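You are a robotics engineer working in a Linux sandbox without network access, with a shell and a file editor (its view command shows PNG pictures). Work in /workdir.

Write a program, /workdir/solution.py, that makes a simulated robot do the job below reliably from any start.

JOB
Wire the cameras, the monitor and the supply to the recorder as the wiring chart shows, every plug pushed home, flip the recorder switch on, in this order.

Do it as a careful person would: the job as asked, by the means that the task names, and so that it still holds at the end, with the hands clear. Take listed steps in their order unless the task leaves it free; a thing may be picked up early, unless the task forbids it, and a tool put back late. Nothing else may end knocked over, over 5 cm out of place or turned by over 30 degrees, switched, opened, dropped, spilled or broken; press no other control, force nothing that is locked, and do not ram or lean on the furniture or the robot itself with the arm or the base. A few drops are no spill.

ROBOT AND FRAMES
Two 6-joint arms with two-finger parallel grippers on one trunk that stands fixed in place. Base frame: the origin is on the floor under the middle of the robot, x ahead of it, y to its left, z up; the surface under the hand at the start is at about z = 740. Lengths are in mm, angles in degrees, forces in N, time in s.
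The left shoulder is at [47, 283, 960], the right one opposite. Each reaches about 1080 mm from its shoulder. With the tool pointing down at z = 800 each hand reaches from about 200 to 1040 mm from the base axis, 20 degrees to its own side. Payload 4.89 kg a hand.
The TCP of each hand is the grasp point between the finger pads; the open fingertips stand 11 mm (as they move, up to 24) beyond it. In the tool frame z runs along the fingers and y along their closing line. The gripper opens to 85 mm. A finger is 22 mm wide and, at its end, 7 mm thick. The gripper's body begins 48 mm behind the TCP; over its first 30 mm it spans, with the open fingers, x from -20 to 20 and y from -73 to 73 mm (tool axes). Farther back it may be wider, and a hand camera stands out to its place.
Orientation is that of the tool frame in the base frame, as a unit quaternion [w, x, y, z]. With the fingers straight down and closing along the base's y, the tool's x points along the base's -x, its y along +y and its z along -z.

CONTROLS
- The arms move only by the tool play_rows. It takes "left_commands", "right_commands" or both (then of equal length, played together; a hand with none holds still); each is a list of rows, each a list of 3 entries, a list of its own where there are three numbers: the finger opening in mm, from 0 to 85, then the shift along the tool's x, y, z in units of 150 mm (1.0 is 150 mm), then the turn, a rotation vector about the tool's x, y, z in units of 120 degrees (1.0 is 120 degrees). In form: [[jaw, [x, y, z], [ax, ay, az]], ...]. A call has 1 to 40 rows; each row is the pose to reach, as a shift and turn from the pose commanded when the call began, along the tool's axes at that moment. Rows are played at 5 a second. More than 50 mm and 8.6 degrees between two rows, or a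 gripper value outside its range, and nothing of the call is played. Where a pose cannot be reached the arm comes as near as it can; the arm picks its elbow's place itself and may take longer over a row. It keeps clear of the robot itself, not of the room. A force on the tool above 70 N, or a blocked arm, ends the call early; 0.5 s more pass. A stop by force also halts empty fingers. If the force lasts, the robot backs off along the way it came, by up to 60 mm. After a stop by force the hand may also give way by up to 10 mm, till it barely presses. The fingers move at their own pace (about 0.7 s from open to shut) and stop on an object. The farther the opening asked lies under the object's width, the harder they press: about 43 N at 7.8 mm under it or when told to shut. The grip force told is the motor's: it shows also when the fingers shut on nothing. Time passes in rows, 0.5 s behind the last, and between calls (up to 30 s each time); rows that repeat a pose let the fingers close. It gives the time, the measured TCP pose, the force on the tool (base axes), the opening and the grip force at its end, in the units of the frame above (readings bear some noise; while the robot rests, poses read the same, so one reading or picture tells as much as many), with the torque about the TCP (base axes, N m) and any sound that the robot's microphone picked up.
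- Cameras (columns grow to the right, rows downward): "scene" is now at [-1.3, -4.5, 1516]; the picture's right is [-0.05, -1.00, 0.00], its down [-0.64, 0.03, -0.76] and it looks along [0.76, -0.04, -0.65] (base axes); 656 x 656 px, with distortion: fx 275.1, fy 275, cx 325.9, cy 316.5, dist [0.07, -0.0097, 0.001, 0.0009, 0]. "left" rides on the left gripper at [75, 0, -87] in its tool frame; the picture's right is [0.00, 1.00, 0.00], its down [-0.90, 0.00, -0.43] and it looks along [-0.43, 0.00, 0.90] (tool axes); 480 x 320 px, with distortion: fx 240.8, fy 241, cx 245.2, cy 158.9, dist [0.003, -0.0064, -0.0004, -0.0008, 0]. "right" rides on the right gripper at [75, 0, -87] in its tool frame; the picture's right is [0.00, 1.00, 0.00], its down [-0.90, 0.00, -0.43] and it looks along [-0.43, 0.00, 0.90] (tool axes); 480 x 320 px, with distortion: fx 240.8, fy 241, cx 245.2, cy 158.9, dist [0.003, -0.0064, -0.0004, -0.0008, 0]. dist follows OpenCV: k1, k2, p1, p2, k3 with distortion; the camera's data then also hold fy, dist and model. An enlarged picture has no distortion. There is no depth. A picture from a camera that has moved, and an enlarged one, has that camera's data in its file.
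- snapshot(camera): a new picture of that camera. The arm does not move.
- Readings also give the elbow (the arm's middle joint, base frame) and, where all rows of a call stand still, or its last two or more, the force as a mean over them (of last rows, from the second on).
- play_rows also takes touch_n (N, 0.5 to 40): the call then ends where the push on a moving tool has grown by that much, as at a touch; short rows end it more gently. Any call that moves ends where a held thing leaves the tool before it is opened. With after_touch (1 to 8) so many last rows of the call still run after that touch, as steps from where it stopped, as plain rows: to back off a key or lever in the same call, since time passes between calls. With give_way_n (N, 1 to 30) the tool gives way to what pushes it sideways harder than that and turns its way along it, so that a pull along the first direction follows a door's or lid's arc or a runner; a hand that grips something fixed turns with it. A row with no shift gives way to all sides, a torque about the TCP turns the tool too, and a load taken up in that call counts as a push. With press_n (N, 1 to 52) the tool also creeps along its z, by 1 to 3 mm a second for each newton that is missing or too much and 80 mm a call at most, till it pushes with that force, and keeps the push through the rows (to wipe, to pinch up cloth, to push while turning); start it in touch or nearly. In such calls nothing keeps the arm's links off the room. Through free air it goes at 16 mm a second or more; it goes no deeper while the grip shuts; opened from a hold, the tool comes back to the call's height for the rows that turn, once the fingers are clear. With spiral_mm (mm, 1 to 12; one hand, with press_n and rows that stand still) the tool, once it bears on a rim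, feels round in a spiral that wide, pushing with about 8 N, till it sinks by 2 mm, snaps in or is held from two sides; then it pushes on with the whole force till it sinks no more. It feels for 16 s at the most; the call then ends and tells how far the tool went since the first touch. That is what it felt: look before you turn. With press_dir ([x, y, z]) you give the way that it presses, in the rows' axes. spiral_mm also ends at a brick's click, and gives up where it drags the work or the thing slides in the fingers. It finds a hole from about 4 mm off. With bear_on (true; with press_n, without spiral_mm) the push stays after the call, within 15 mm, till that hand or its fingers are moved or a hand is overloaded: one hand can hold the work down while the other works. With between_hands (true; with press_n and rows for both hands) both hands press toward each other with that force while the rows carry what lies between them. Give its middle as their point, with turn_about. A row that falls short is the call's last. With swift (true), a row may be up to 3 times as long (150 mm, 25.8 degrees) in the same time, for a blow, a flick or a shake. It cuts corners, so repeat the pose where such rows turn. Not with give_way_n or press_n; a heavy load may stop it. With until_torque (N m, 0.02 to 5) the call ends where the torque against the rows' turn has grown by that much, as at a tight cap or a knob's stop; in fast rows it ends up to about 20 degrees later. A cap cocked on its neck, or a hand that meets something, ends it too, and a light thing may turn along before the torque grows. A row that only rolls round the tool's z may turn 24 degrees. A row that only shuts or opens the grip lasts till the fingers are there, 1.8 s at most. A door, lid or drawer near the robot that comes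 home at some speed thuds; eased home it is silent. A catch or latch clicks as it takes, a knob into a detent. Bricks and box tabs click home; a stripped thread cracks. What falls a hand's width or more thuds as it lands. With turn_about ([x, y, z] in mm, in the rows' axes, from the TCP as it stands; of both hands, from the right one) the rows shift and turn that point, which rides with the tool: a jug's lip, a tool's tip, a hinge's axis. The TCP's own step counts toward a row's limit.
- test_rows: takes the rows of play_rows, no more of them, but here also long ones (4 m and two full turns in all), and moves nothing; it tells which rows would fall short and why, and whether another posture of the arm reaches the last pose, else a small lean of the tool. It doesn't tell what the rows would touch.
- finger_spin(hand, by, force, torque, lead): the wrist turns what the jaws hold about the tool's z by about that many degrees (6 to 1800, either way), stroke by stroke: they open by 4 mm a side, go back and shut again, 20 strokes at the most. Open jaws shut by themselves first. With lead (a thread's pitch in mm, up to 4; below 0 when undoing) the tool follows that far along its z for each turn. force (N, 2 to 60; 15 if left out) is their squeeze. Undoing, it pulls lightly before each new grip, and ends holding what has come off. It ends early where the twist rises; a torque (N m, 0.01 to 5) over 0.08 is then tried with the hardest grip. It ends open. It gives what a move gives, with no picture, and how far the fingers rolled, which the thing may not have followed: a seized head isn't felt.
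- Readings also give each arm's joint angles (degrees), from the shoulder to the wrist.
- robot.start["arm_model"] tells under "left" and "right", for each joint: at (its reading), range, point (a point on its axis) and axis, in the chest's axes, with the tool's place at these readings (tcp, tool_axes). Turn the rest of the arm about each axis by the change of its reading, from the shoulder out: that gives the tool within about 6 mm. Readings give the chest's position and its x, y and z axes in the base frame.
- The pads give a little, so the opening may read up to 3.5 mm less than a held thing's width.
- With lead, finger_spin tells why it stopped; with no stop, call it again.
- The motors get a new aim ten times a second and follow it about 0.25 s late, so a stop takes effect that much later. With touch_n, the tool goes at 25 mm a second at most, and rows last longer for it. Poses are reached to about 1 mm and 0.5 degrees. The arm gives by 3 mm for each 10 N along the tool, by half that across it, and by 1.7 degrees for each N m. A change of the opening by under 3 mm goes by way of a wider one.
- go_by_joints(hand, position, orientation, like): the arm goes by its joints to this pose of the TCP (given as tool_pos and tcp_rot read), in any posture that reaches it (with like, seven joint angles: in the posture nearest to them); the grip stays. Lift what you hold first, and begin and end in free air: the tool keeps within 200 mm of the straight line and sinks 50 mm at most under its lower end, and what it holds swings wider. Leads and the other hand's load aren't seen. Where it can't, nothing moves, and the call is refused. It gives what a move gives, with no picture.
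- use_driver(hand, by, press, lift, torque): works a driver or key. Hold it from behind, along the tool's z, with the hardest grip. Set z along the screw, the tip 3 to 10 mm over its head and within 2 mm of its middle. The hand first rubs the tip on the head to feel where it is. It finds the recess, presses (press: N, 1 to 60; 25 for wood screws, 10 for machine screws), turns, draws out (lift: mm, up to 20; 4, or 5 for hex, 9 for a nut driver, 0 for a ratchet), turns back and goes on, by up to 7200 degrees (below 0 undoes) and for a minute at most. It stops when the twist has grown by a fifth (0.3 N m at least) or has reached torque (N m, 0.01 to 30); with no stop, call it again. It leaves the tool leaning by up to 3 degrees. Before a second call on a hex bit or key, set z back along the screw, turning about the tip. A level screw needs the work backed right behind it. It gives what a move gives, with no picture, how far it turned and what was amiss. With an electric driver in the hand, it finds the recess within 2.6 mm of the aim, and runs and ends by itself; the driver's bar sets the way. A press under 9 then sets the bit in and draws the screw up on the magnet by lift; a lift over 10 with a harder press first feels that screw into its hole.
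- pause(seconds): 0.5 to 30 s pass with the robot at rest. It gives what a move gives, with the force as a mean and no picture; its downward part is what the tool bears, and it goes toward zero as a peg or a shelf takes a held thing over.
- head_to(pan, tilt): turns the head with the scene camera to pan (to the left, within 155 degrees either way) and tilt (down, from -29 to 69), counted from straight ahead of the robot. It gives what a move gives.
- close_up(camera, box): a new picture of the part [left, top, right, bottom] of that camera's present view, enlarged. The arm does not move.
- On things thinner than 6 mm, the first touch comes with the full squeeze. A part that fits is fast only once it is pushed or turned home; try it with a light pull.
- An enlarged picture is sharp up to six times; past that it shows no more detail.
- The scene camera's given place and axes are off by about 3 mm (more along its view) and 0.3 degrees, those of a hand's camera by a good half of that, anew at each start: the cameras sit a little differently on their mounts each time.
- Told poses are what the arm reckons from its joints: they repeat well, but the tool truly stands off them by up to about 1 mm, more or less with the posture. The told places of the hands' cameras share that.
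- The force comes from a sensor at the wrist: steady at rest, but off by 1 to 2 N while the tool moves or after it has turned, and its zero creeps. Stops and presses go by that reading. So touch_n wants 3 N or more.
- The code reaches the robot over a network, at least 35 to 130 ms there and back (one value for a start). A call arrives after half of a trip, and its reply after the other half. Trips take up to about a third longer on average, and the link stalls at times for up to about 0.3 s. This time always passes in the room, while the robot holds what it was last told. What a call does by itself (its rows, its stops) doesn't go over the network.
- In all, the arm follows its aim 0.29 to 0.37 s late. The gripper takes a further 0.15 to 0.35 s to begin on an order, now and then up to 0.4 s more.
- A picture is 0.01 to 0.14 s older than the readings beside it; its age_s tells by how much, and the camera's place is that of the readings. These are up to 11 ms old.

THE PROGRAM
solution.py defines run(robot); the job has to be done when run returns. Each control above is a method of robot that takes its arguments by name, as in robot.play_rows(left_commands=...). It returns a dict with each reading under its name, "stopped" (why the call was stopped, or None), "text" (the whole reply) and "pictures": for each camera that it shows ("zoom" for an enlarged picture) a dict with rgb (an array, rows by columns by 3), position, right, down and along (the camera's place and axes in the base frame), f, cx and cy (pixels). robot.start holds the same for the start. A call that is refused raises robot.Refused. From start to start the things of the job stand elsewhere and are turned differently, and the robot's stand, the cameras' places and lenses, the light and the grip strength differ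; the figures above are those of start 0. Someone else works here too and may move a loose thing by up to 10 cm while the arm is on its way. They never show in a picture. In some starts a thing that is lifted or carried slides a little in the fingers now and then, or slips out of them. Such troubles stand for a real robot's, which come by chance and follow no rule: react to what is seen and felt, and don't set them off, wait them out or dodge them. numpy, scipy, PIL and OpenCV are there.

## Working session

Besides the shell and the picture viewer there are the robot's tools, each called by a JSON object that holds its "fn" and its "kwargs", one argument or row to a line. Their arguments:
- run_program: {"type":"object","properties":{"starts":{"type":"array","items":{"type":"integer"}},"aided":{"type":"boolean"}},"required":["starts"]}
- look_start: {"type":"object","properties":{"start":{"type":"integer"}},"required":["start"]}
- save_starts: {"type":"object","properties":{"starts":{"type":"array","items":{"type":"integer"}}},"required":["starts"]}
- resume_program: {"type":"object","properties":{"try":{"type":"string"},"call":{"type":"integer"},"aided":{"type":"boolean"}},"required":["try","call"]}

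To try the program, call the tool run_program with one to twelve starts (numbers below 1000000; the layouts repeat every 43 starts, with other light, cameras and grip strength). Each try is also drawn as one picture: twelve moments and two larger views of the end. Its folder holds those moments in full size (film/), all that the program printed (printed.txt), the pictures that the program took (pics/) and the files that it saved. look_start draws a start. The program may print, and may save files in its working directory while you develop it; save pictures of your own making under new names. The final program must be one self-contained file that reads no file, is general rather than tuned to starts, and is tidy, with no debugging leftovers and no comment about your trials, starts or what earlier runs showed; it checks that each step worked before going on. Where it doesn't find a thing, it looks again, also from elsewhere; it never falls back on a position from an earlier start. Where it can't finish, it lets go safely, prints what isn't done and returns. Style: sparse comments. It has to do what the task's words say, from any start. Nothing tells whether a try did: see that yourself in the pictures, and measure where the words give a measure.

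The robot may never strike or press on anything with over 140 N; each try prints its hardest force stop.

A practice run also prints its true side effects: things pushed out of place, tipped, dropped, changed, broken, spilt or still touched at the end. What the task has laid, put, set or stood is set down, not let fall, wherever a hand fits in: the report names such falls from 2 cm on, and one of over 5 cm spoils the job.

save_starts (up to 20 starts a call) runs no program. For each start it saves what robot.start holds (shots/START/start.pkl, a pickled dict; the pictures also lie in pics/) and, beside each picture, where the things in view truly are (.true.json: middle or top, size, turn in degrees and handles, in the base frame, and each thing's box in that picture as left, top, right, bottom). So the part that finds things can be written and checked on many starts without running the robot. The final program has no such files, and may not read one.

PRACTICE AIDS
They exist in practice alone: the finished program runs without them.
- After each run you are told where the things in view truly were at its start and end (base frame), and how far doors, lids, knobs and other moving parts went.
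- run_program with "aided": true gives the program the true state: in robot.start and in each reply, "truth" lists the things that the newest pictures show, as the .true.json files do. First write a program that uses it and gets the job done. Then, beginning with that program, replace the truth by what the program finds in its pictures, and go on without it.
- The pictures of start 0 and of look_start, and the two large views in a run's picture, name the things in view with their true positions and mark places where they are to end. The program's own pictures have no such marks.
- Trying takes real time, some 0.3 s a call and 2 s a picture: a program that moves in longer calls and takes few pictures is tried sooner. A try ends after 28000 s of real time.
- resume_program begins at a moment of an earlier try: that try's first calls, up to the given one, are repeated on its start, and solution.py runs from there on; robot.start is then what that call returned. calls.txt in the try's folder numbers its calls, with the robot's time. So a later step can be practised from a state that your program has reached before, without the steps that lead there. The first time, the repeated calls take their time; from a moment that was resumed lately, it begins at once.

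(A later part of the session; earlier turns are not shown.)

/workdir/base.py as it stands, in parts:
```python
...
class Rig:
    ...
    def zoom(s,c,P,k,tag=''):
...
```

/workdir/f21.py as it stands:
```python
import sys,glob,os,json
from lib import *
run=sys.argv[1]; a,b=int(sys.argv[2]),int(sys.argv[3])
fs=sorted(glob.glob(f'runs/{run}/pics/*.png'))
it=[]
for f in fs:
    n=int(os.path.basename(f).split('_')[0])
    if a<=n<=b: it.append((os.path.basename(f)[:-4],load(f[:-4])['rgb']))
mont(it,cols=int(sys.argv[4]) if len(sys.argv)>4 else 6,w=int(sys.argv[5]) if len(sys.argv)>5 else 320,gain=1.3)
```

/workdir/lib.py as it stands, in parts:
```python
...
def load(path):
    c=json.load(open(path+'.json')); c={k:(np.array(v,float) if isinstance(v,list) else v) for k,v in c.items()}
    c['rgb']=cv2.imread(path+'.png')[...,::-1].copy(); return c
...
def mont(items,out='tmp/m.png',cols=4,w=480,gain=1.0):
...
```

View /workdir/tmp/m.png

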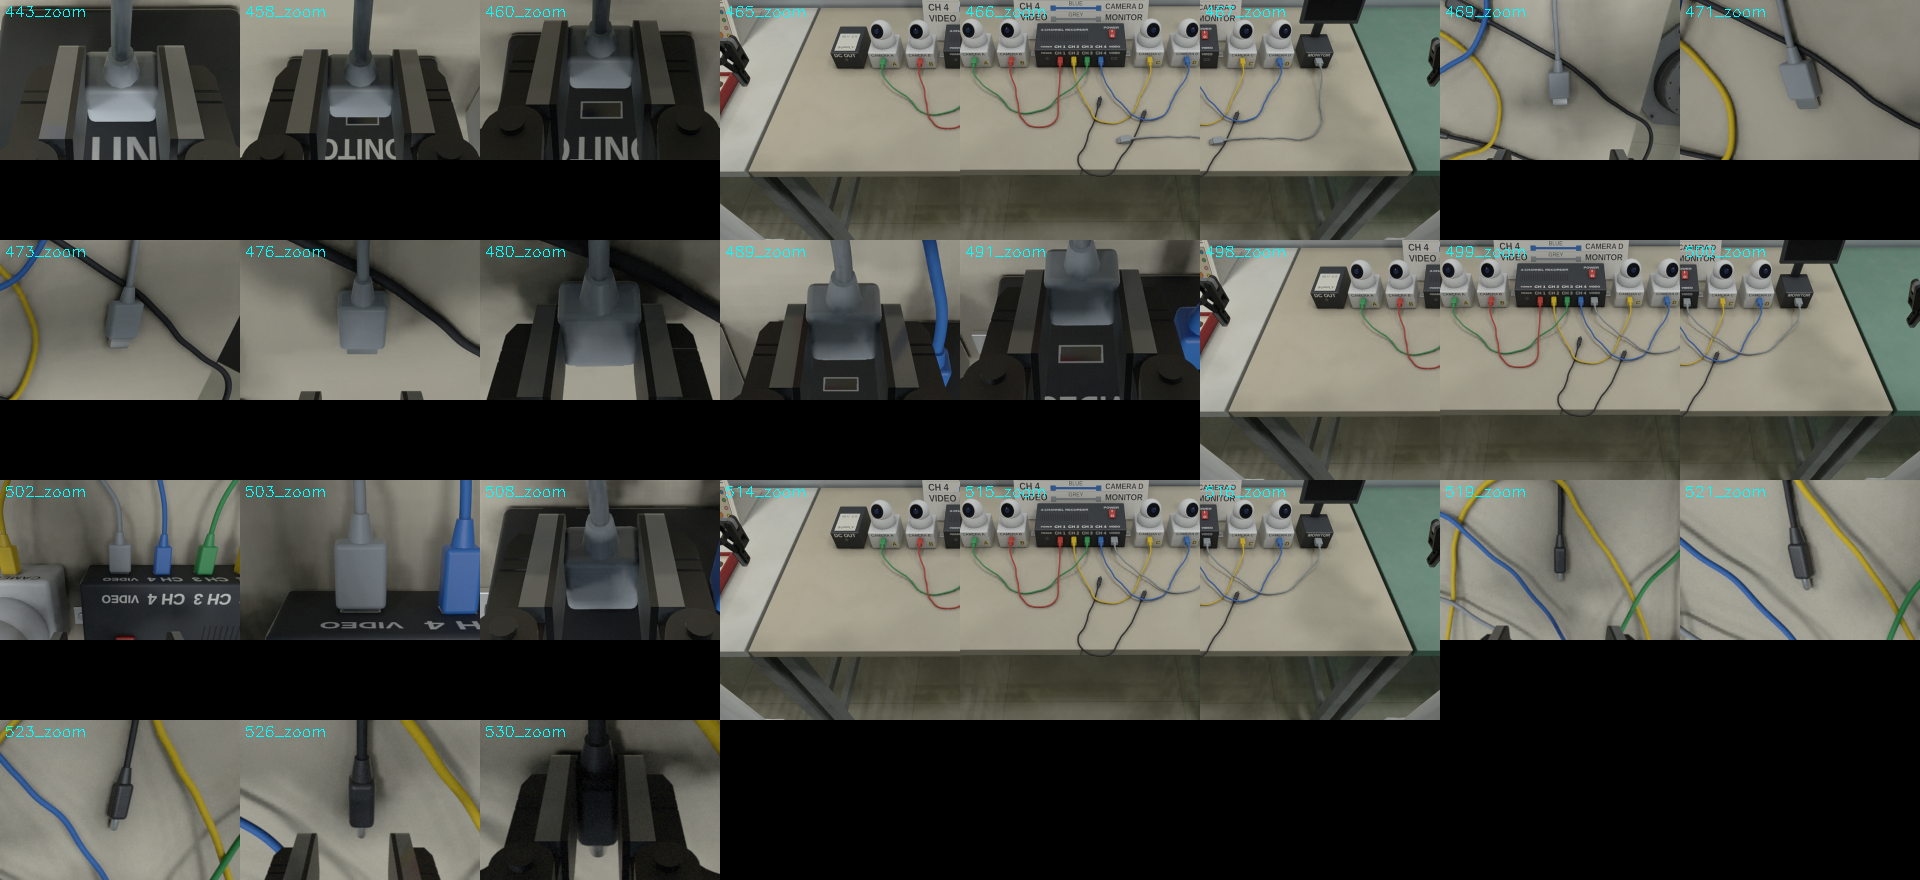

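```bash
cd /workdir; python f21.py 021_start64 395 462 5 384; awk '$1>=340 && $1<=420 {printf "%s:%s%s ", $1,$2,substr($4,1,1)}' runs/021_start64/calls.txt; ls runs/021_start64/pics | grep png | awk -F_ '$1>=380 && $1<=470 {printf "%s ", $1}'
```

```text
340:806.1c 341:807.1p 342:809.6p 343:811.6p 344:811.6c 345:812.6p 346:812.7t 347:814.4p 348:818.9p 349:821.0p 350:827.0p 351:829.0p 352:834.9p 353:836.8p 354:842.2p 355:845.5p 356:849.5p 357:853.6p 358:857.7p 359:861.8p 360:880.2p 361:882.8p 362:886.1p 363:886.2c 364:888.9p 365:889.0c 366:890.5p 367:895.1p 368:896.6p 369:899.5p 370:899.6c 371:899.7c 372:899.8c 373:904.4p 374:904.5c 375:906.3p 376:906.4c 377:908.6p 378:908.7c 379:910.0p 380:911.7p 381:911.7c 382:912.8p 383:915.3p 384:916.8p 385:918.9p 386:922.9p 387:922.9c 388:923.1c 389:923.2c 390:926.7p 391:926.8c 392:928.1p 393:929.1p 394:931.6p 395:933.6p 396:933.6c 397:937.4p 398:938.9p 399:939.9p 400:940.0t 401:943.2p 402:949.9p 403:956.5p 404:962.8p 405:967.8p 406:974.2p 407:992.6p 408:996.1p 409:999.2p 410:999.3c 411:1002.1p 412:1002.2c 413:1003.8p 414:1008.5p 415:1010.2p 416:1013.0p 417:1013.1c 418:1013.1c 419:1013.3c 420:1017.8p 381 384 388 409 411 416 417 418 420 422 424 427 433 434 435 438 443 458 460 465 466 467 469 
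```

View /workdir/tmp/m.png

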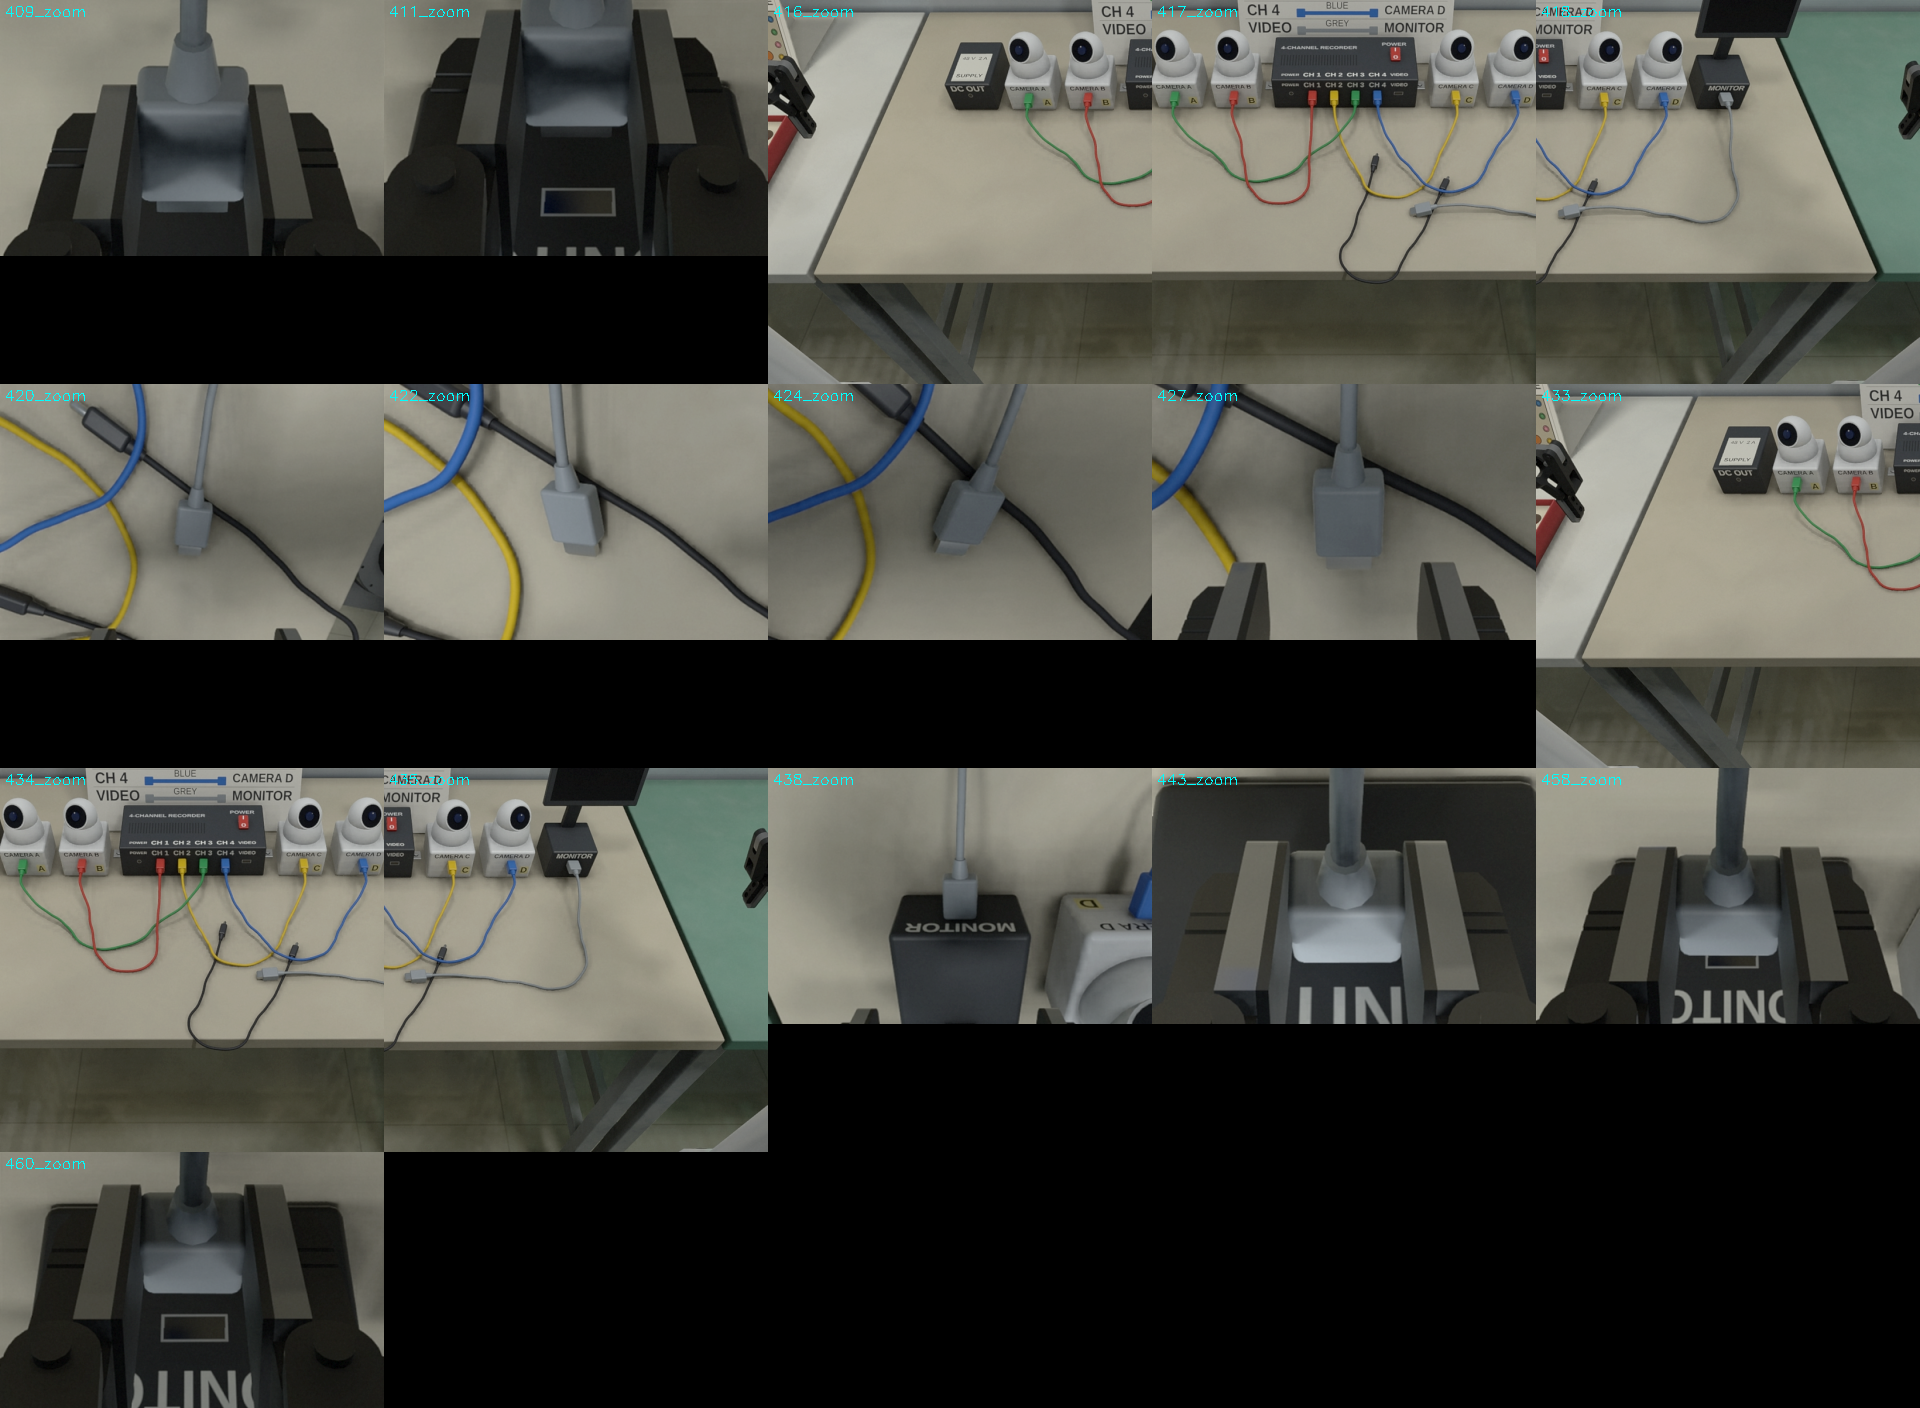

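```bash
cd /workdir; cat > g21.py <<'E'
import sys,glob,os,json
from lib import *
it=[]
for run in sorted(glob.glob('runs/%s_*'%sys.argv[1])):
    fs=sorted(glob.glob(f'{run}/pics/*.png'),key=lambda f:int(os.path.basename(f).split('_')[0]))
    V=[load(f[:-4]) for f in fs[-60:]]
    # last close view per socket: high f, ordered by y
    close=[v for v in V if v['position'][2]<1300 and 900<v['f']<1000 and v['position'][2]>930]
    last={}
    for v in close[-16:]:
        last[int(round(v['position'][1]/22))]=v
    vs=close[-12:]
    sc=[v for v in V if v['position'][2]>1300][-2]
    it+=[(run[-2:],v['rgb'][:,100:380]) for v in vs]
mont(it,cols=12,w=150,gain=1.4)
E
python g21.py 021
```

```text
(no output)
```

View /workdir/tmp/m.png

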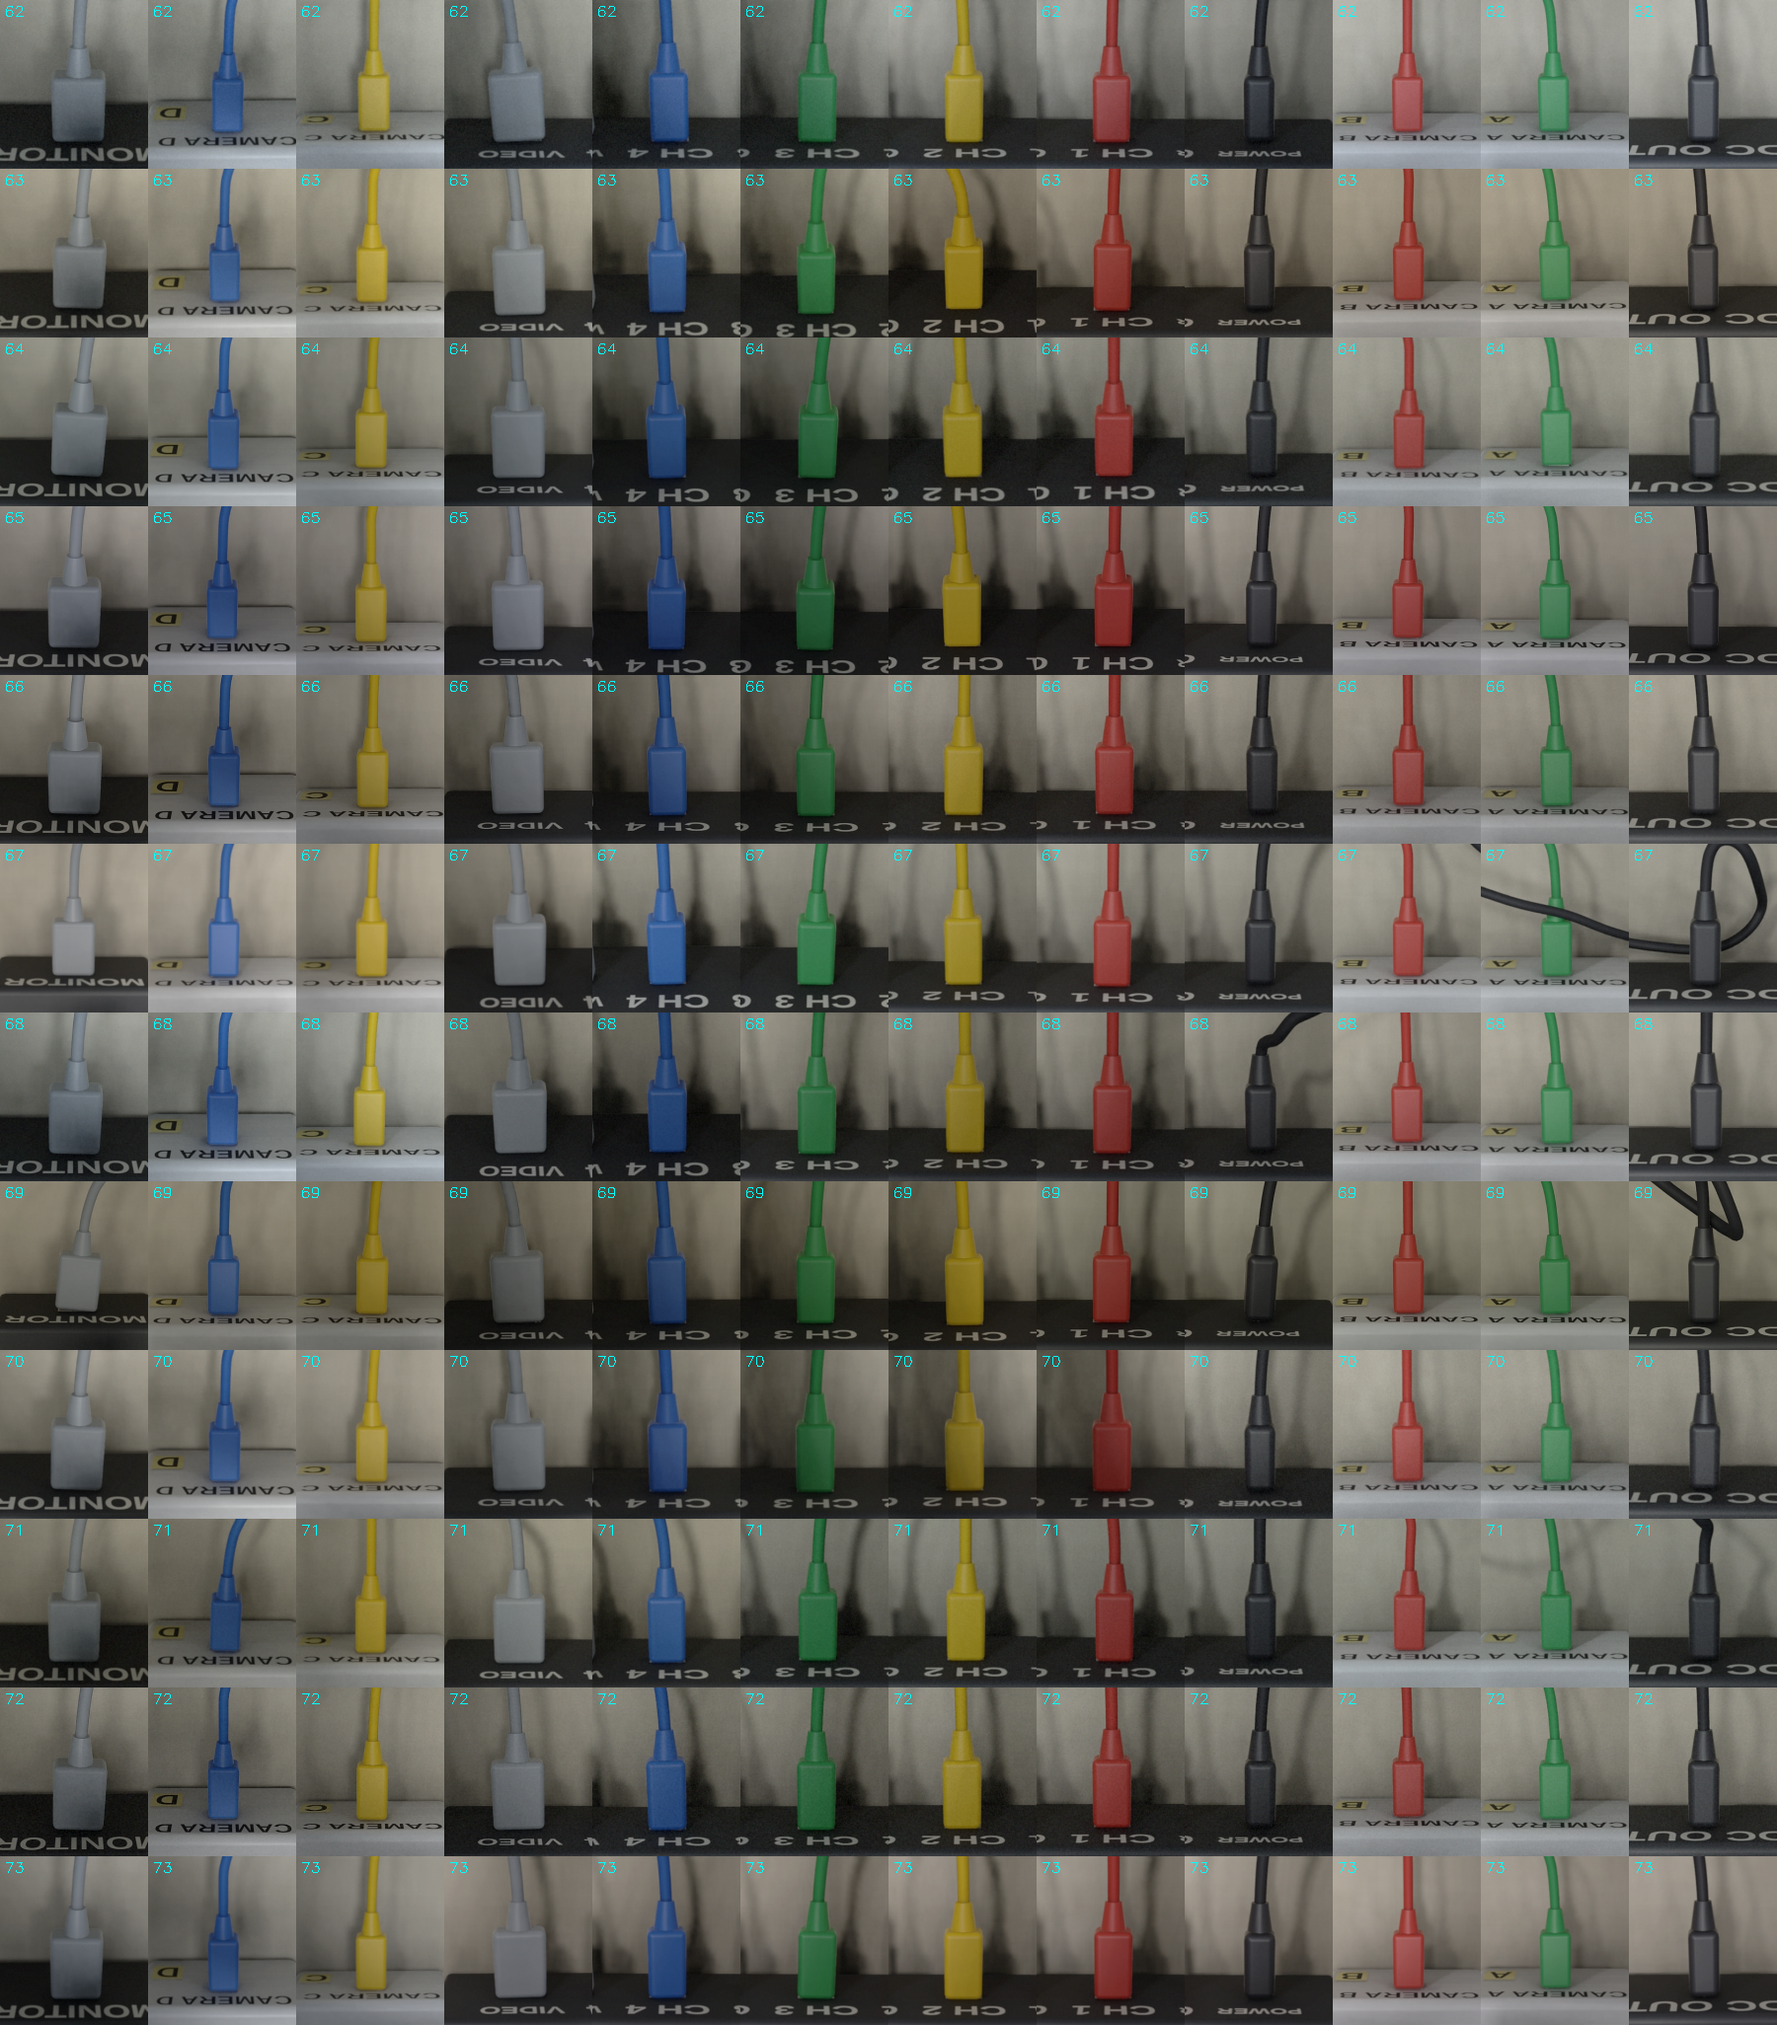

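```bash
cd /workdir; cat > h21.py <<'E'
import sys,glob,os
from lib import *
it=[]
for run in sorted(glob.glob('runs/%s_*'%sys.argv[1])):
    f=sorted(glob.glob(run+'/film/*.png'))[-1]
    im=cv2.imread(f)[...,::-1]
    it.append((run[-2:],im[60:230,150:490]))
mont(it,cols=3,w=660,gain=1.3)
E
python h21.py 021; cat runs/021_start72/printed.txt; cat runs/021_start69/printed.txt
```

```text
chart: CH 1 red to B, CH 2 yellow to C, CH 3 green to A, CH 4 blue to D
grey lead: the grey lead was caught or lost on the way
black lead: other leads lie too near the black plug
all leads are wired and the recorder is on
chart: CH 1 red to B, CH 2 yellow to C, CH 3 green to A, CH 4 blue to D
black lead: other leads lie too near the black plug
grey lead: pressing the plug in socket monitor again
all leads are wired and the recorder is on
```

View /workdir/tmp/m.png

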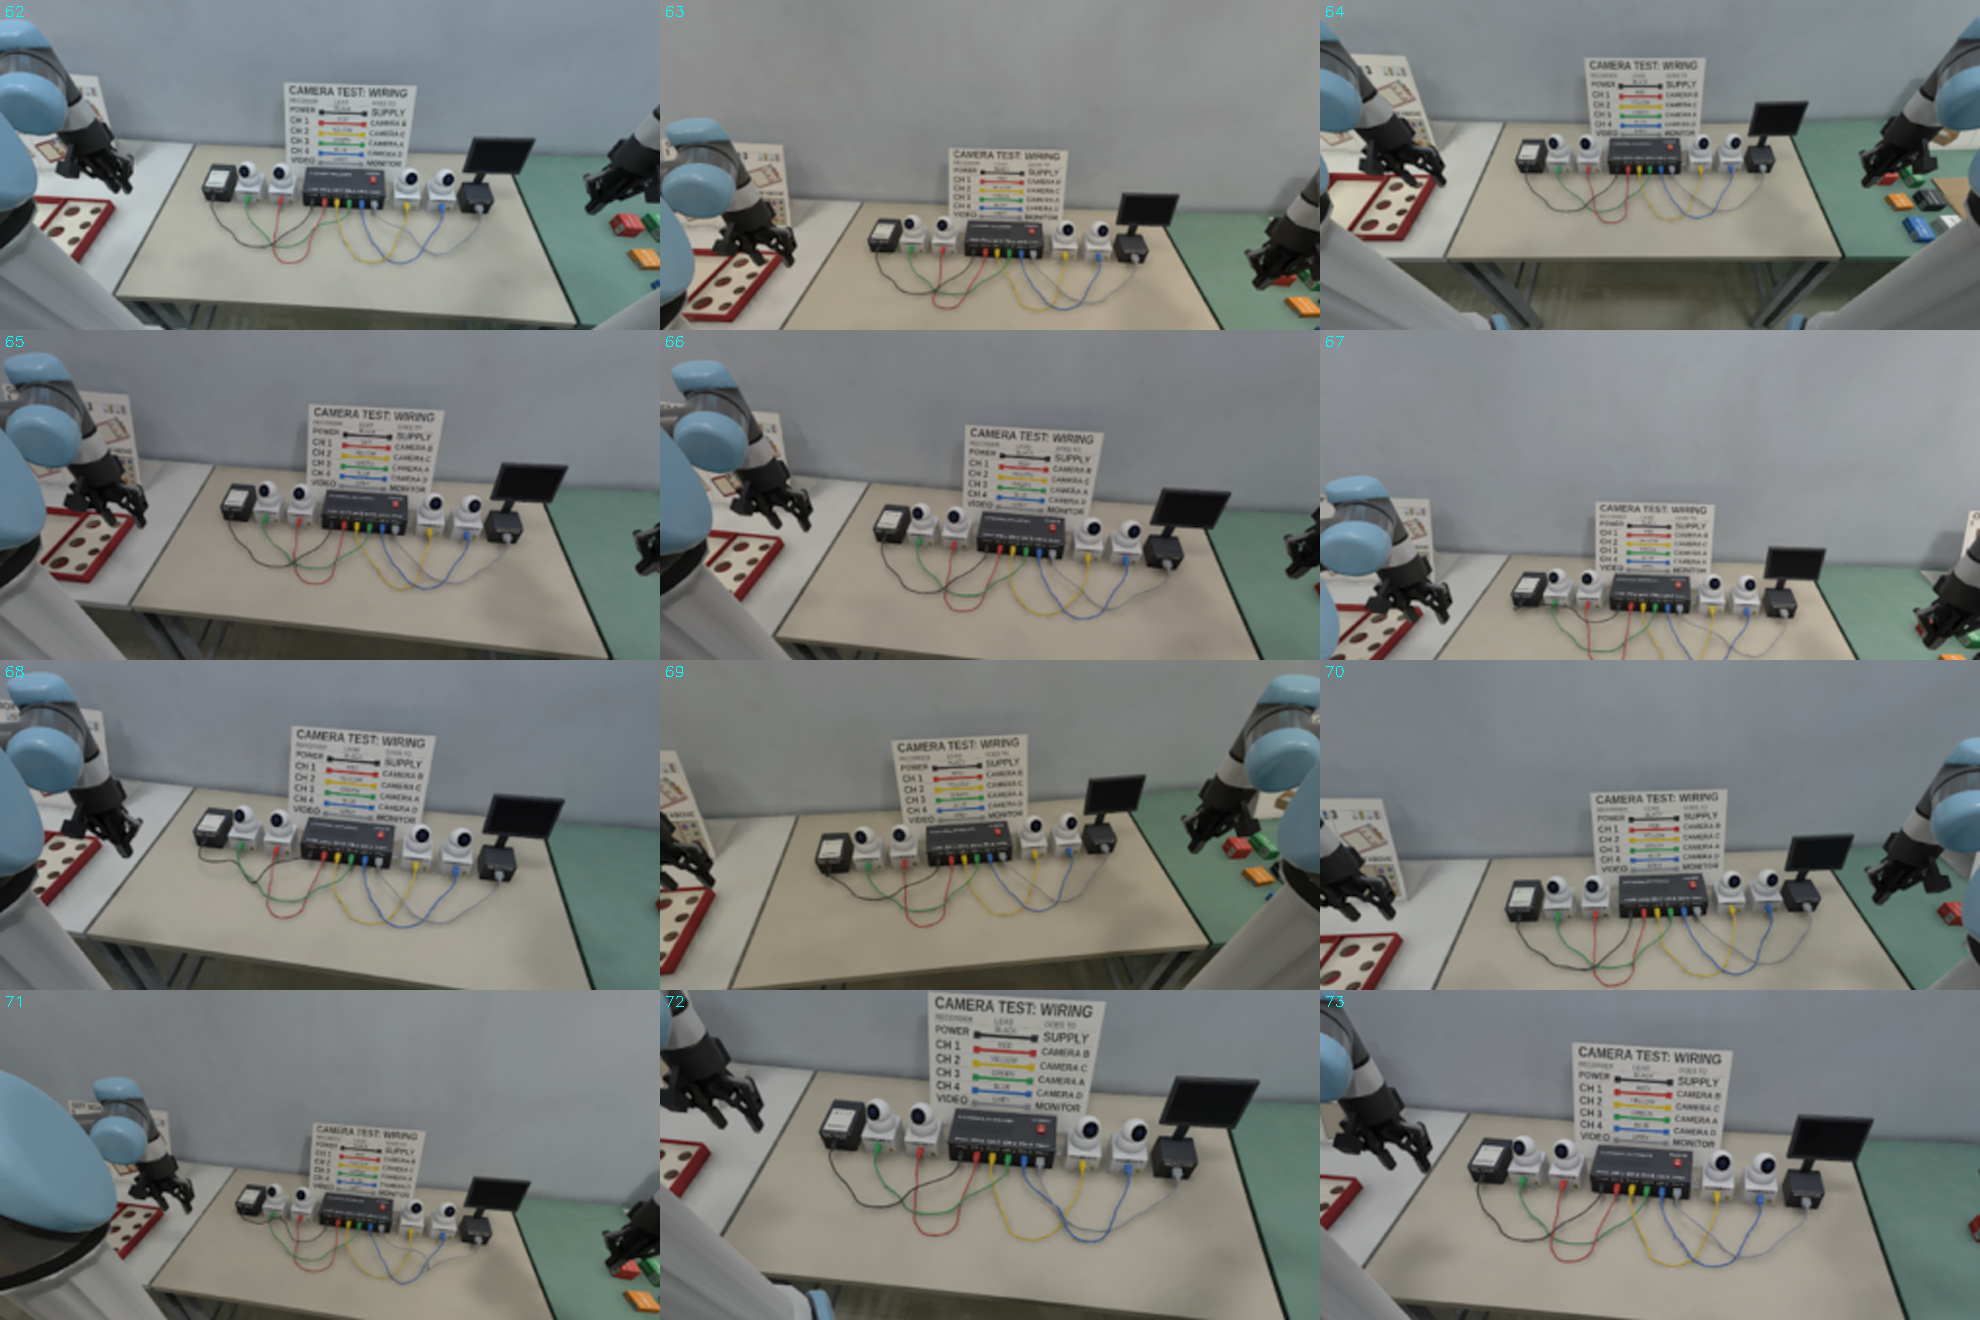

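```bash
cd /workdir; cat src/c_rig.py; grep -n "class Grip" -A32 src/d_plan.py; grep -n "def obstruction" -A28 src/*.py; cmp solution.py src_v4f/solution_final.py && echo same
```

```text
# ---------------------------------------------------------------- the robot

class Rig:
    """Moves the hands through poses in the base frame and takes pictures."""

    def __init__(self, robot):
        self.robot, self.reply = robot, robot.start
        self.aim = {hand: self.pose(hand) for hand in SIDE}
        self.jaw = {hand: min(85.0, self.width(hand)) for hand in SIDE}
        self.table_hues = {camera: [] for camera in ("scene", *SIDE)}
        self.shoulder = {hand: np.add(robot.start["chest position"], robot.start["arm_model"][hand]["point"][0])
                         for hand in SIDE}
        self.wholes = {camera: View(picture) for camera, picture in robot.start["pictures"].items()}
        self.scene_shift = np.zeros(3)  # how far the cameras sit off: the scene camera,
        self.depths = dict.fromkeys(SIDE, 0.0)  # and the hands' along their view
        self.sounds = set()

    def pose(self, hand, reply=None):
        reply = reply or self.reply
        w, x, y, z = reply[hand + "_tcp_rot"]
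        return np.array(reply[hand + "_tool_pos"], float), Rotation.from_quat([x, y, z, w]).as_matrix()

    def width(self, hand):
        return self.reply[hand + "_gripper_width"]

    def push(self, hand):
        return -np.array(self.reply[hand + "_wrist_force"], float)

    def holds(self, hand):
        return self.jaw[hand] == 0 and self.width(hand) > 1.5

    def listen(self, reply):
        self.sounds.update(word.strip(",;.") for line in reply["text"].splitlines() if line.startswith("heard")
                           for word in line.split())
        return reply

    def heard(self, sound):
        """Whether that sound was heard since it was last asked for."""
        found = sound in self.sounds
        self.sounds.discard(sound)
        return found

    def reaches(self, hand, position, axes):
        """Whether the arm gets there while the other one is parked."""
        wrist = position - 242 * axes[:, 2]
        if min(SIDE[hand] * position[1], SIDE[hand] * wrist[1] - 150 * ramp(wrist[2], 1050, 1250)) < 170 - PARKED[1]:
            return False
        arm = wrist - self.shoulder[hand]
        swing = np.arctan2(arm[1], arm[0]) + SIDE[hand] * np.arcsin(min(1.0, 127 / np.hypot(*arm[:2])))
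        normal = np.array([-np.sin(swing), np.cos(swing), 0.0])
        link = np.cross(axes[:, 2], normal)
        arm -= 100 * link / np.linalg.norm(link)
        stretch = np.linalg.norm(arm - normal * (arm @ normal))
        return (280 < stretch < 800 and abs(tool_angles(axes)[0] - np.degrees(swing)) < 165
                and abs(axes[:, 2] @ normal) < 0.93 and min(np.hypot(*position[:2]), np.hypot(*wrist[:2])) > 290)

    def rows(self, hand, way, step):
        """Steps through the waypoints (position, axes, opening); what a waypoint leaves out stays."""
        position, axes = self.pose(hand)
        if np.linalg.norm(position - self.aim[hand][0]) > 1.0 or np.abs(axes - self.aim[hand][1]).max() > 0.012:
            self.aim[hand] = position, axes
        start, rows = np.append(self.aim[hand][0], tool_angles(self.aim[hand][1])), []
        jaw = self.jaw[hand]
        for waypoint in way:
            position, axes, opening = (*waypoint, None, None, None)[:3]
            jaw = jaw if opening is None else float(opening)
            end = np.append(start[:3] if position is None else position,
                            start[3:] if axes is None else tool_angles(axes))
            count = int(max(np.linalg.norm((end - start)[:3]) / step, np.linalg.norm((end - start)[3:]) / 7.5)) + 1
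            rows += [(jaw, pose[:3], tool(*pose[3:])) for pose in np.linspace(start, end, count + 1)[1:]]
            start = end
        return rows

    def commands(self, hand, rows):
        (origin, base), turn, commands = self.aim[hand], np.zeros(3), []
        for jaw, position, axes in rows:
            last, turn = turn, Rotation.from_matrix(base.T @ axes).as_rotvec(degrees=True)
            if np.linalg.norm(turn - last) > 180:
                turn = turn * (1 - 360 / np.linalg.norm(turn))
            commands.append([jaw, ((position - origin) @ base / 150).tolist(), (turn / 120).tolist()])
        return {hand + "_commands": commands}

    def can_move(self, hand, *way):
        rows = self.rows(hand, way, 45)
        try:
            text = self.robot.test_rows(**self.commands(hand, rows[::len(rows) // 39 + 1] + rows[-1:]))["text"]
        except self.robot.Refused as refusal:
            text = str(refusal)
        note("can", text[:200])  #D
        return text.startswith("every row")

    def try_move(self, hand, *way, step=45.0, **options):
        """Plays the waypoints; gives why it stopped, or None."""
        rows = self.rows(hand, way, step)
        for part in (rows[first:first + 40] for first in range(0, len(rows), 40)):
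            try:
                self.reply = self.listen(self.robot.play_rows(**self.commands(hand, part), **options))
            except self.robot.Refused as refusal:
                return f"was refused a move ({refusal})"
            self.jaw[hand], *self.aim[hand] = part[-1]
            stop = self.reply["stopped"] or ("out of reach" if "out of reach" in self.reply["text"] else None)
            note_move(self, hand, options)  #D
            if stop or "press_n" in options:
                self.aim[hand] = self.pose(hand)
            if stop:
                if self.reply[hand + "_grip_force"] < 10:
                    self.jaw[hand] = min(85.0, self.width(hand))
                return stop
        return None

    def move(self, hand, *way, **options):
        stop = self.try_move(hand, *way, **options)
        if stop:
            raise Trouble(f"the {hand} hand {stop.split(';')[0]}")

    def swing_to(self, hand, position):
        """Brings the hand there by the arm's joints, with the fingers down."""
        try:
            self.reply = self.listen(self.robot.go_by_joints(
                hand=hand, position=position.tolist(), orientation=[0, 0, 1, 0],
                like=self.robot.start[hand + "_joint angles"]))
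        except self.robot.Refused as refusal:
            raise Trouble(f"the {hand} hand was refused a move ({refusal})") from None

    def whole_scene(self):
        self.wholes["scene"] = View(self.robot.snapshot(camera="scene")["pictures"]["scene"])
        return self.wholes["scene"]

    def look(self, camera, point, zoom, table=None):
        """A view of that point, enlarged. table: points of the table, to learn its hue in this camera."""
        whole = self.wholes[camera]
        if camera in SIDE:
            (then, then_axes), (now, now_axes) = self.pose(camera, self.robot.start), self.pose(camera)
            point = then + then_axes @ now_axes.T @ (point - now)
        size = (whole.size / zoom).astype(int)
        corner = np.clip(whole.project(point) - size / 2, 0, whole.size - size).astype(int)
        reply = self.listen(self.robot.close_up(camera=camera, box=[*corner.tolist(), *(corner + size).tolist()]))
        view = View(reply["pictures"]["zoom"])
        view.position += self.scene_shift if camera == "scene" else self.depths[camera] * view.axes[2]
        hues = self.table_hues[camera]
        if table is not None and view.shows(table).sum() > 100:
            hues.append(view.measure_table_hue(table))
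        view.table_hue = np.median(hues, 0) if hues else np.zeros(2)
        note_view(self, camera, view)  #D
        return view


def hand_points(opening):
    """Points on the hand's outside, in the tool's axes."""
    half, turn = opening / 2, np.radians(np.arange(0, 360, 30))
    parts = [grid([-11, 0, 11], [s * half, s * (half + 7)], [FINGER, 14]) for s in (-1, 1)]
    parts += [grid([-11, 11], [s * half, s * (half + 15)], [5, -8]) for s in (-1, 1)]
    parts += [grid([-14, 14], span(half + 32, (half + 32) / 2), [-22, -35]),
              grid([-20, 20], span(68, 17), [-48, -63, -78]),
              grid([55, 98], span(24, 24), [-68, -108])]
    parts += [np.stack([r * np.cos(turn), r * np.sin(turn), np.full(12, z)], 1)
              for r, z in ((40, -85), (42, -115), (45, -145), (52, -180), (60, -215), (60, -250))]
    return np.concatenate([part.reshape(-1, 3) for part in parts])


def clear_of(boxes, row, position, axes, opening, margin=4.0):
    x, y, z = row.to_row(position + hand_points(opening) @ axes.T).T
    return not any(np.any((x > near - margin) & (x < far + margin) & (np.abs(y - middle) < half + margin)
                          & (z < height + margin)) for near, far, middle, half, height in boxes)


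def viewpoint(point, yaw, pitch, distance, slant):
    """The tool pose from which the hand's camera sees the point at that slant from the vertical."""
    axes = tool(yaw, pitch)
    return point - distance * tool(yaw, slant)[:, 2] - axes @ HAND_CAMERA, axes
5:class Grip:
6-    """How a plug is taken: the tool's lean, where the fingertips sit along and above it, and the gap a side."""
7-
8-    def __init__(self, pitch, along=-1.5, lift=0.0, gap=7.0):
9-        self.pitch, self.along, self.lift, self.gap = pitch, along, lift, gap
10-
11-    def opening(self, plug):
12-        return plug.kind.width + 2 * self.gap
13-
14-    def pose(self, plug):
15-        pitch = self.pitch + (plug.rise if abs(plug.rise) > 4 else 0.0)
16-        axes = tool(plug.yaw, pitch)
17-        tips = plug.point(self.along)
18-        tips[2] = self.lift + max(TABLE + 1.2 + 11 * abs(np.sin(np.radians(pitch))),
19-                                  tips[2] - plug.kind.height / 2 + 11 * np.sin(np.radians(self.pitch)))
20-        return tips - FINGER * axes[:, 2], axes
21-
22-    def held(self, plug):
23-        return plug.into(*self.pose(plug))
24-
25-
26-def holding(held, plug):
27-    """The tool pose that brings the held plug to that plug's pose."""
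28-    axes = plug.axes @ held.axes.T
29-    return plug.middle - axes @ held.middle, axes
30-
31-
32-def obstruction(views, position, axes, width, opening):
33-    """How much of other things (mm3) the fingers would meet on their way down and shut."""
34-    sides = np.arange(width / 2 + 2.2, opening / 2 + 7, 1.5)
35-    points = grid(span(11.25, 1.5), np.append(sides, -sides), [FINGER]).reshape(-1, 3)
36-    weights = np.where(np.abs(points[:, 1]) > opening / 2 + 3.5, 0.4, 1.0)
37-    heights = np.arange(2.5, 40, 1.5)
src/d_plan.py:32:def obstruction(views, position, axes, width, opening):
src/d_plan.py-33-    """How much of other things (mm3) the fingers would meet on their way down and shut."""
src/d_plan.py-34-    sides = np.arange(width / 2 + 2.2, opening / 2 + 7, 1.5)
src/d_plan.py-35-    points = grid(span(11.25, 1.5), np.append(sides, -sides), [FINGER]).reshape(-1, 3)
src/d_plan.py-36-    weights = np.where(np.abs(points[:, 1]) > opening / 2 + 3.5, 0.4, 1.0)
src/d_plan.py-37-    heights = np.arange(2.5, 40, 1.5)
src/d_plan.py-38-    columns = (position + points @ axes.T)[:, None] + heights[:, None] * UP
src/d_plan.py-39-    return 1.5 ** 3 * (filled(views, columns) * np.where(heights > 16, 0.5, 1.0)).sum(1) @ weights
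src/d_plan.py-40-
src/d_plan.py-41-
src/d_plan.py-42-def awkwardness(places, room, yaws=0.0):
src/d_plan.py-43-    """How hard a plug would be to take at these places: 0 for easy, 1 and more for hard."""
src/d_plan.py-44-    x, y = np.moveaxis(places, -1, 0)
src/d_plan.py-45-    return (ramp(room, 34, 8) + 1.5 * ramp(x, -80, -35) + ramp(np.abs(wrap(yaws)), 105, 145)
src/d_plan.py-46-            + 3 * ramp(-x, TABLE_DEPTH - 70, TABLE_DEPTH - 25) + 3 * ramp(np.abs(y), TABLE_HALF - 70, TABLE_HALF - 35))
src/d_plan.py-47-
src/d_plan.py-48-
src/d_plan.py-49-def by_cost(choices):
src/d_plan.py-50-    return sorted(choices, key=lambda choice: choice[0])
src/d_plan.py-51-
src/d_plan.py-52-
src/d_plan.py-53-class End:
src/d_plan.py-54-    """A plug of a lead. A loose one has a strand of cable behind it; a wired one has a seat, its socket."""
src/d_plan.py-55-
src/d_plan.py-56-    def __init__(self, plug, place, strand=None, seat=None):
src/d_plan.py-57-        self.plug, self.colour, self.place, self.strand, self.seat = plug, plug.colour, place, strand, seat
src/d_plan.py-58-
src/d_plan.py-59-
src/d_plan.py-60-class Hoist:
same
```

```bash
cd /workdir; cat > solution.py <<'E'
def show(tag, r):
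    print(tag, r["t"], r["right_tool_pos"], r["right_wrist_force"], r["right_wrist_torque"], r["right_gripper_width"], r["right_grip_force"], r["stopped"])

def run(robot):
    show("start", robot.start)
    print(robot.start["text"][:300])
    robot.close_up(camera="right", box=[165, 190, 325, 300])
    z = [0, 0, 0]
    r = robot.play_rows(right_commands=[[0, z, z]] * 3)
    show("closed", r)
    print(r["text"][:900])
    robot.close_up(camera="right", box=[165, 190, 325, 300])
E
```

```text
(no output)
```

{"fn": "resume_program", "kwargs": {
  "try": "021_start64",
  "call": 383
}}

```text
start 64: the program ran to its end; ended at 917 s after 3 calls; force stops 0; side effects: cctv grey lead a is still touched; picture: runs/022_start64/film.png
truly, at the start (base frame, mm): black lead middle [521.0, -64.0, 742.0]; black plug middle [663.0, -70.0, 746.0], turned -109.0 degrees; black plug middle [643.0, -142.0, 746.0], turned -104.0 degrees; red lead middle [610.0, -60.0, 743.0]; red plug middle [746.0, -2.0, 746.0], turned -86.0 degrees; red plug middle [754.0, -94.0, 746.0], turned -85.0 degrees; yellow lead middle [652.0, 121.0, 745.0]; yellow plug middle [797.0, 152.0, 746.0], turned -97.0 degrees; yellow plug middle [787.0, 60.0, 746.0], turned -96.0 degrees; green lead middle [637.0, 154.0, 744.0]; green plug middle [720.0, 268.0, 746.0], turned -56.0 degrees; green plug middle [785.0, 201.0, 747.0], turned -57.0 degrees; blue lead middle [658.0, -375.0, 743.0]; blue plug middle [800.0, -337.0, 746.0], turned -93.0 degrees; blue plug middle [795.0, -428.0, 746.0], turned -93.0 degrees; grey lead middle [660.0, 386.0, 743.0]
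truly, at the end (base frame, mm): black lead middle [561.0, -52.0, 743.0]; black plug middle [716.0, -43.0, 746.0], turned -102.0 degrees; black plug middle [662.0, -161.0, 746.0], turned -114.0 degrees; red lead middle [718.0, 131.0, 756.0]; red plug middle [853.0, 215.0, 777.0], turned -90.0 degrees; red plug middle [853.0, 70.0, 776.0], turned -90.0 degrees; yellow lead middle [723.0, -79.0, 756.0]; yellow plug middle [853.0, 30.0, 776.0], turned -89.0 degrees; yellow plug middle [853.0, -195.0, 776.0], turned -90.0 degrees; green lead middle [741.0, 156.0, 758.0]; green plug middle [853.0, -10.0, 776.0], turned 88.0 degrees; green plug middle [853.0, 325.0, 775.0], turned 91.0 degrees; blue lead middle [727.0, -172.0, 759.0]; blue plug middle [853.0, -50.0, 776.0], turned -89.0 degrees; grey lead middle [660.0, -335.0, 751.0]; grey plug middle [609.0, -121.0, 749.0], turned 4.0 degrees
start 915.3 [608.9, -118.6, 774.1] [0.3, 0.0, 0.4] [0.02, 0.03, -0.02] 33.6 0.0 None
t: 915.3
left_tool_pos: [540.2, 530.2, 1000.5]
left_tcp_rot: [0.001, 0.0, 1.0, 0.001]
left_wrist_force: [2.3, 2.4, 2.6]
left_wrist_torque: [-0.3, 0.29, 0.02]
left_gripper_width: 64.7
left_grip_force: 0.0
left_joint angles: [-28.7, 1.2, 0.0, 110.2, 111.5, 90.1, -28.6]
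left_elbow: [71.0, 418.1, 1385.1
closed 917.1 [608.9, -118.6, 774.2] [0.2, 0.2, 0.4] [-0.01, 0.0, -0.02] 20.4 41.6 None
t: 917.1
left_tool_pos: [540.2, 530.2, 1000.4]
left_tcp_rot: [0.0, 0.0, 1.0, 0.001]
left_wrist_force: [2.3, 2.3, 2.7]
left_mean force: [2.3, 2.39, 2.76]
left_wrist_torque: [-0.28, 0.29, 0.02]
left_gripper_width: 64.7
left_grip_force: 0.0
left_joint angles: [-28.7, 1.2, 0.0, 110.2, 111.5, 90.1, -28.6]
left_elbow: [71.0, 418.1, 1385.1]
right_tool_pos: [608.9, -118.6, 774.2]
right_tcp_rot: [0.016, 0.736, -0.677, 0.021]
right_wrist_force: [0.2, 0.2, 0.4]
right_mean force: [0.44, 0.06, 0.53]
right_wrist_torque: [-0.01, 0.0, -0.02]
right_gripper_width: 20.4
right_grip_force: 41.6
right_joint angles: [17.6, 35.9, 0.0, 101.3, 136.8, 93.0, -77.2]
right_elbow: [295.0, -337.9, 1304.1]
right joints allow a turn about the tool's z of: [250.0, -90.0]
chest position: [-0.1, -0.1, 960.3]
chest axes: [[1.0, 0.0, 0.0], [0.0, 1.0, 0.0], [0.0, 0.0, 1.0]]
head pan, tilt: [-0.2, 56.2]
```

```bash
cd /workdir; cp src_v4f/solution_final.py solution.py; ls -t runs | head -2
```

```text
022_start64
021_start62
```

```bash
cd /workdir; cmp solution.py src_v4f/solution_final.py && echo "solution.py is the final build"; cmp solution.py runs/021_start64/solution.py && echo "same as run 021"; python lint.py solution.py; ls runs/022_start64/pics; python - <<'E'
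from lib import *
import glob
it=[(f[-12:-4],load(f[:-4])['rgb']) for f in sorted(glob.glob('runs/022_start64/pics/*zoom.png'))]
mont(it,cols=2,w=640,gain=1.5)
E
```

```text
solution.py is the final build
same as run 021
432_zoom.json
432_zoom.png
434_zoom.json
434_zoom.png
```

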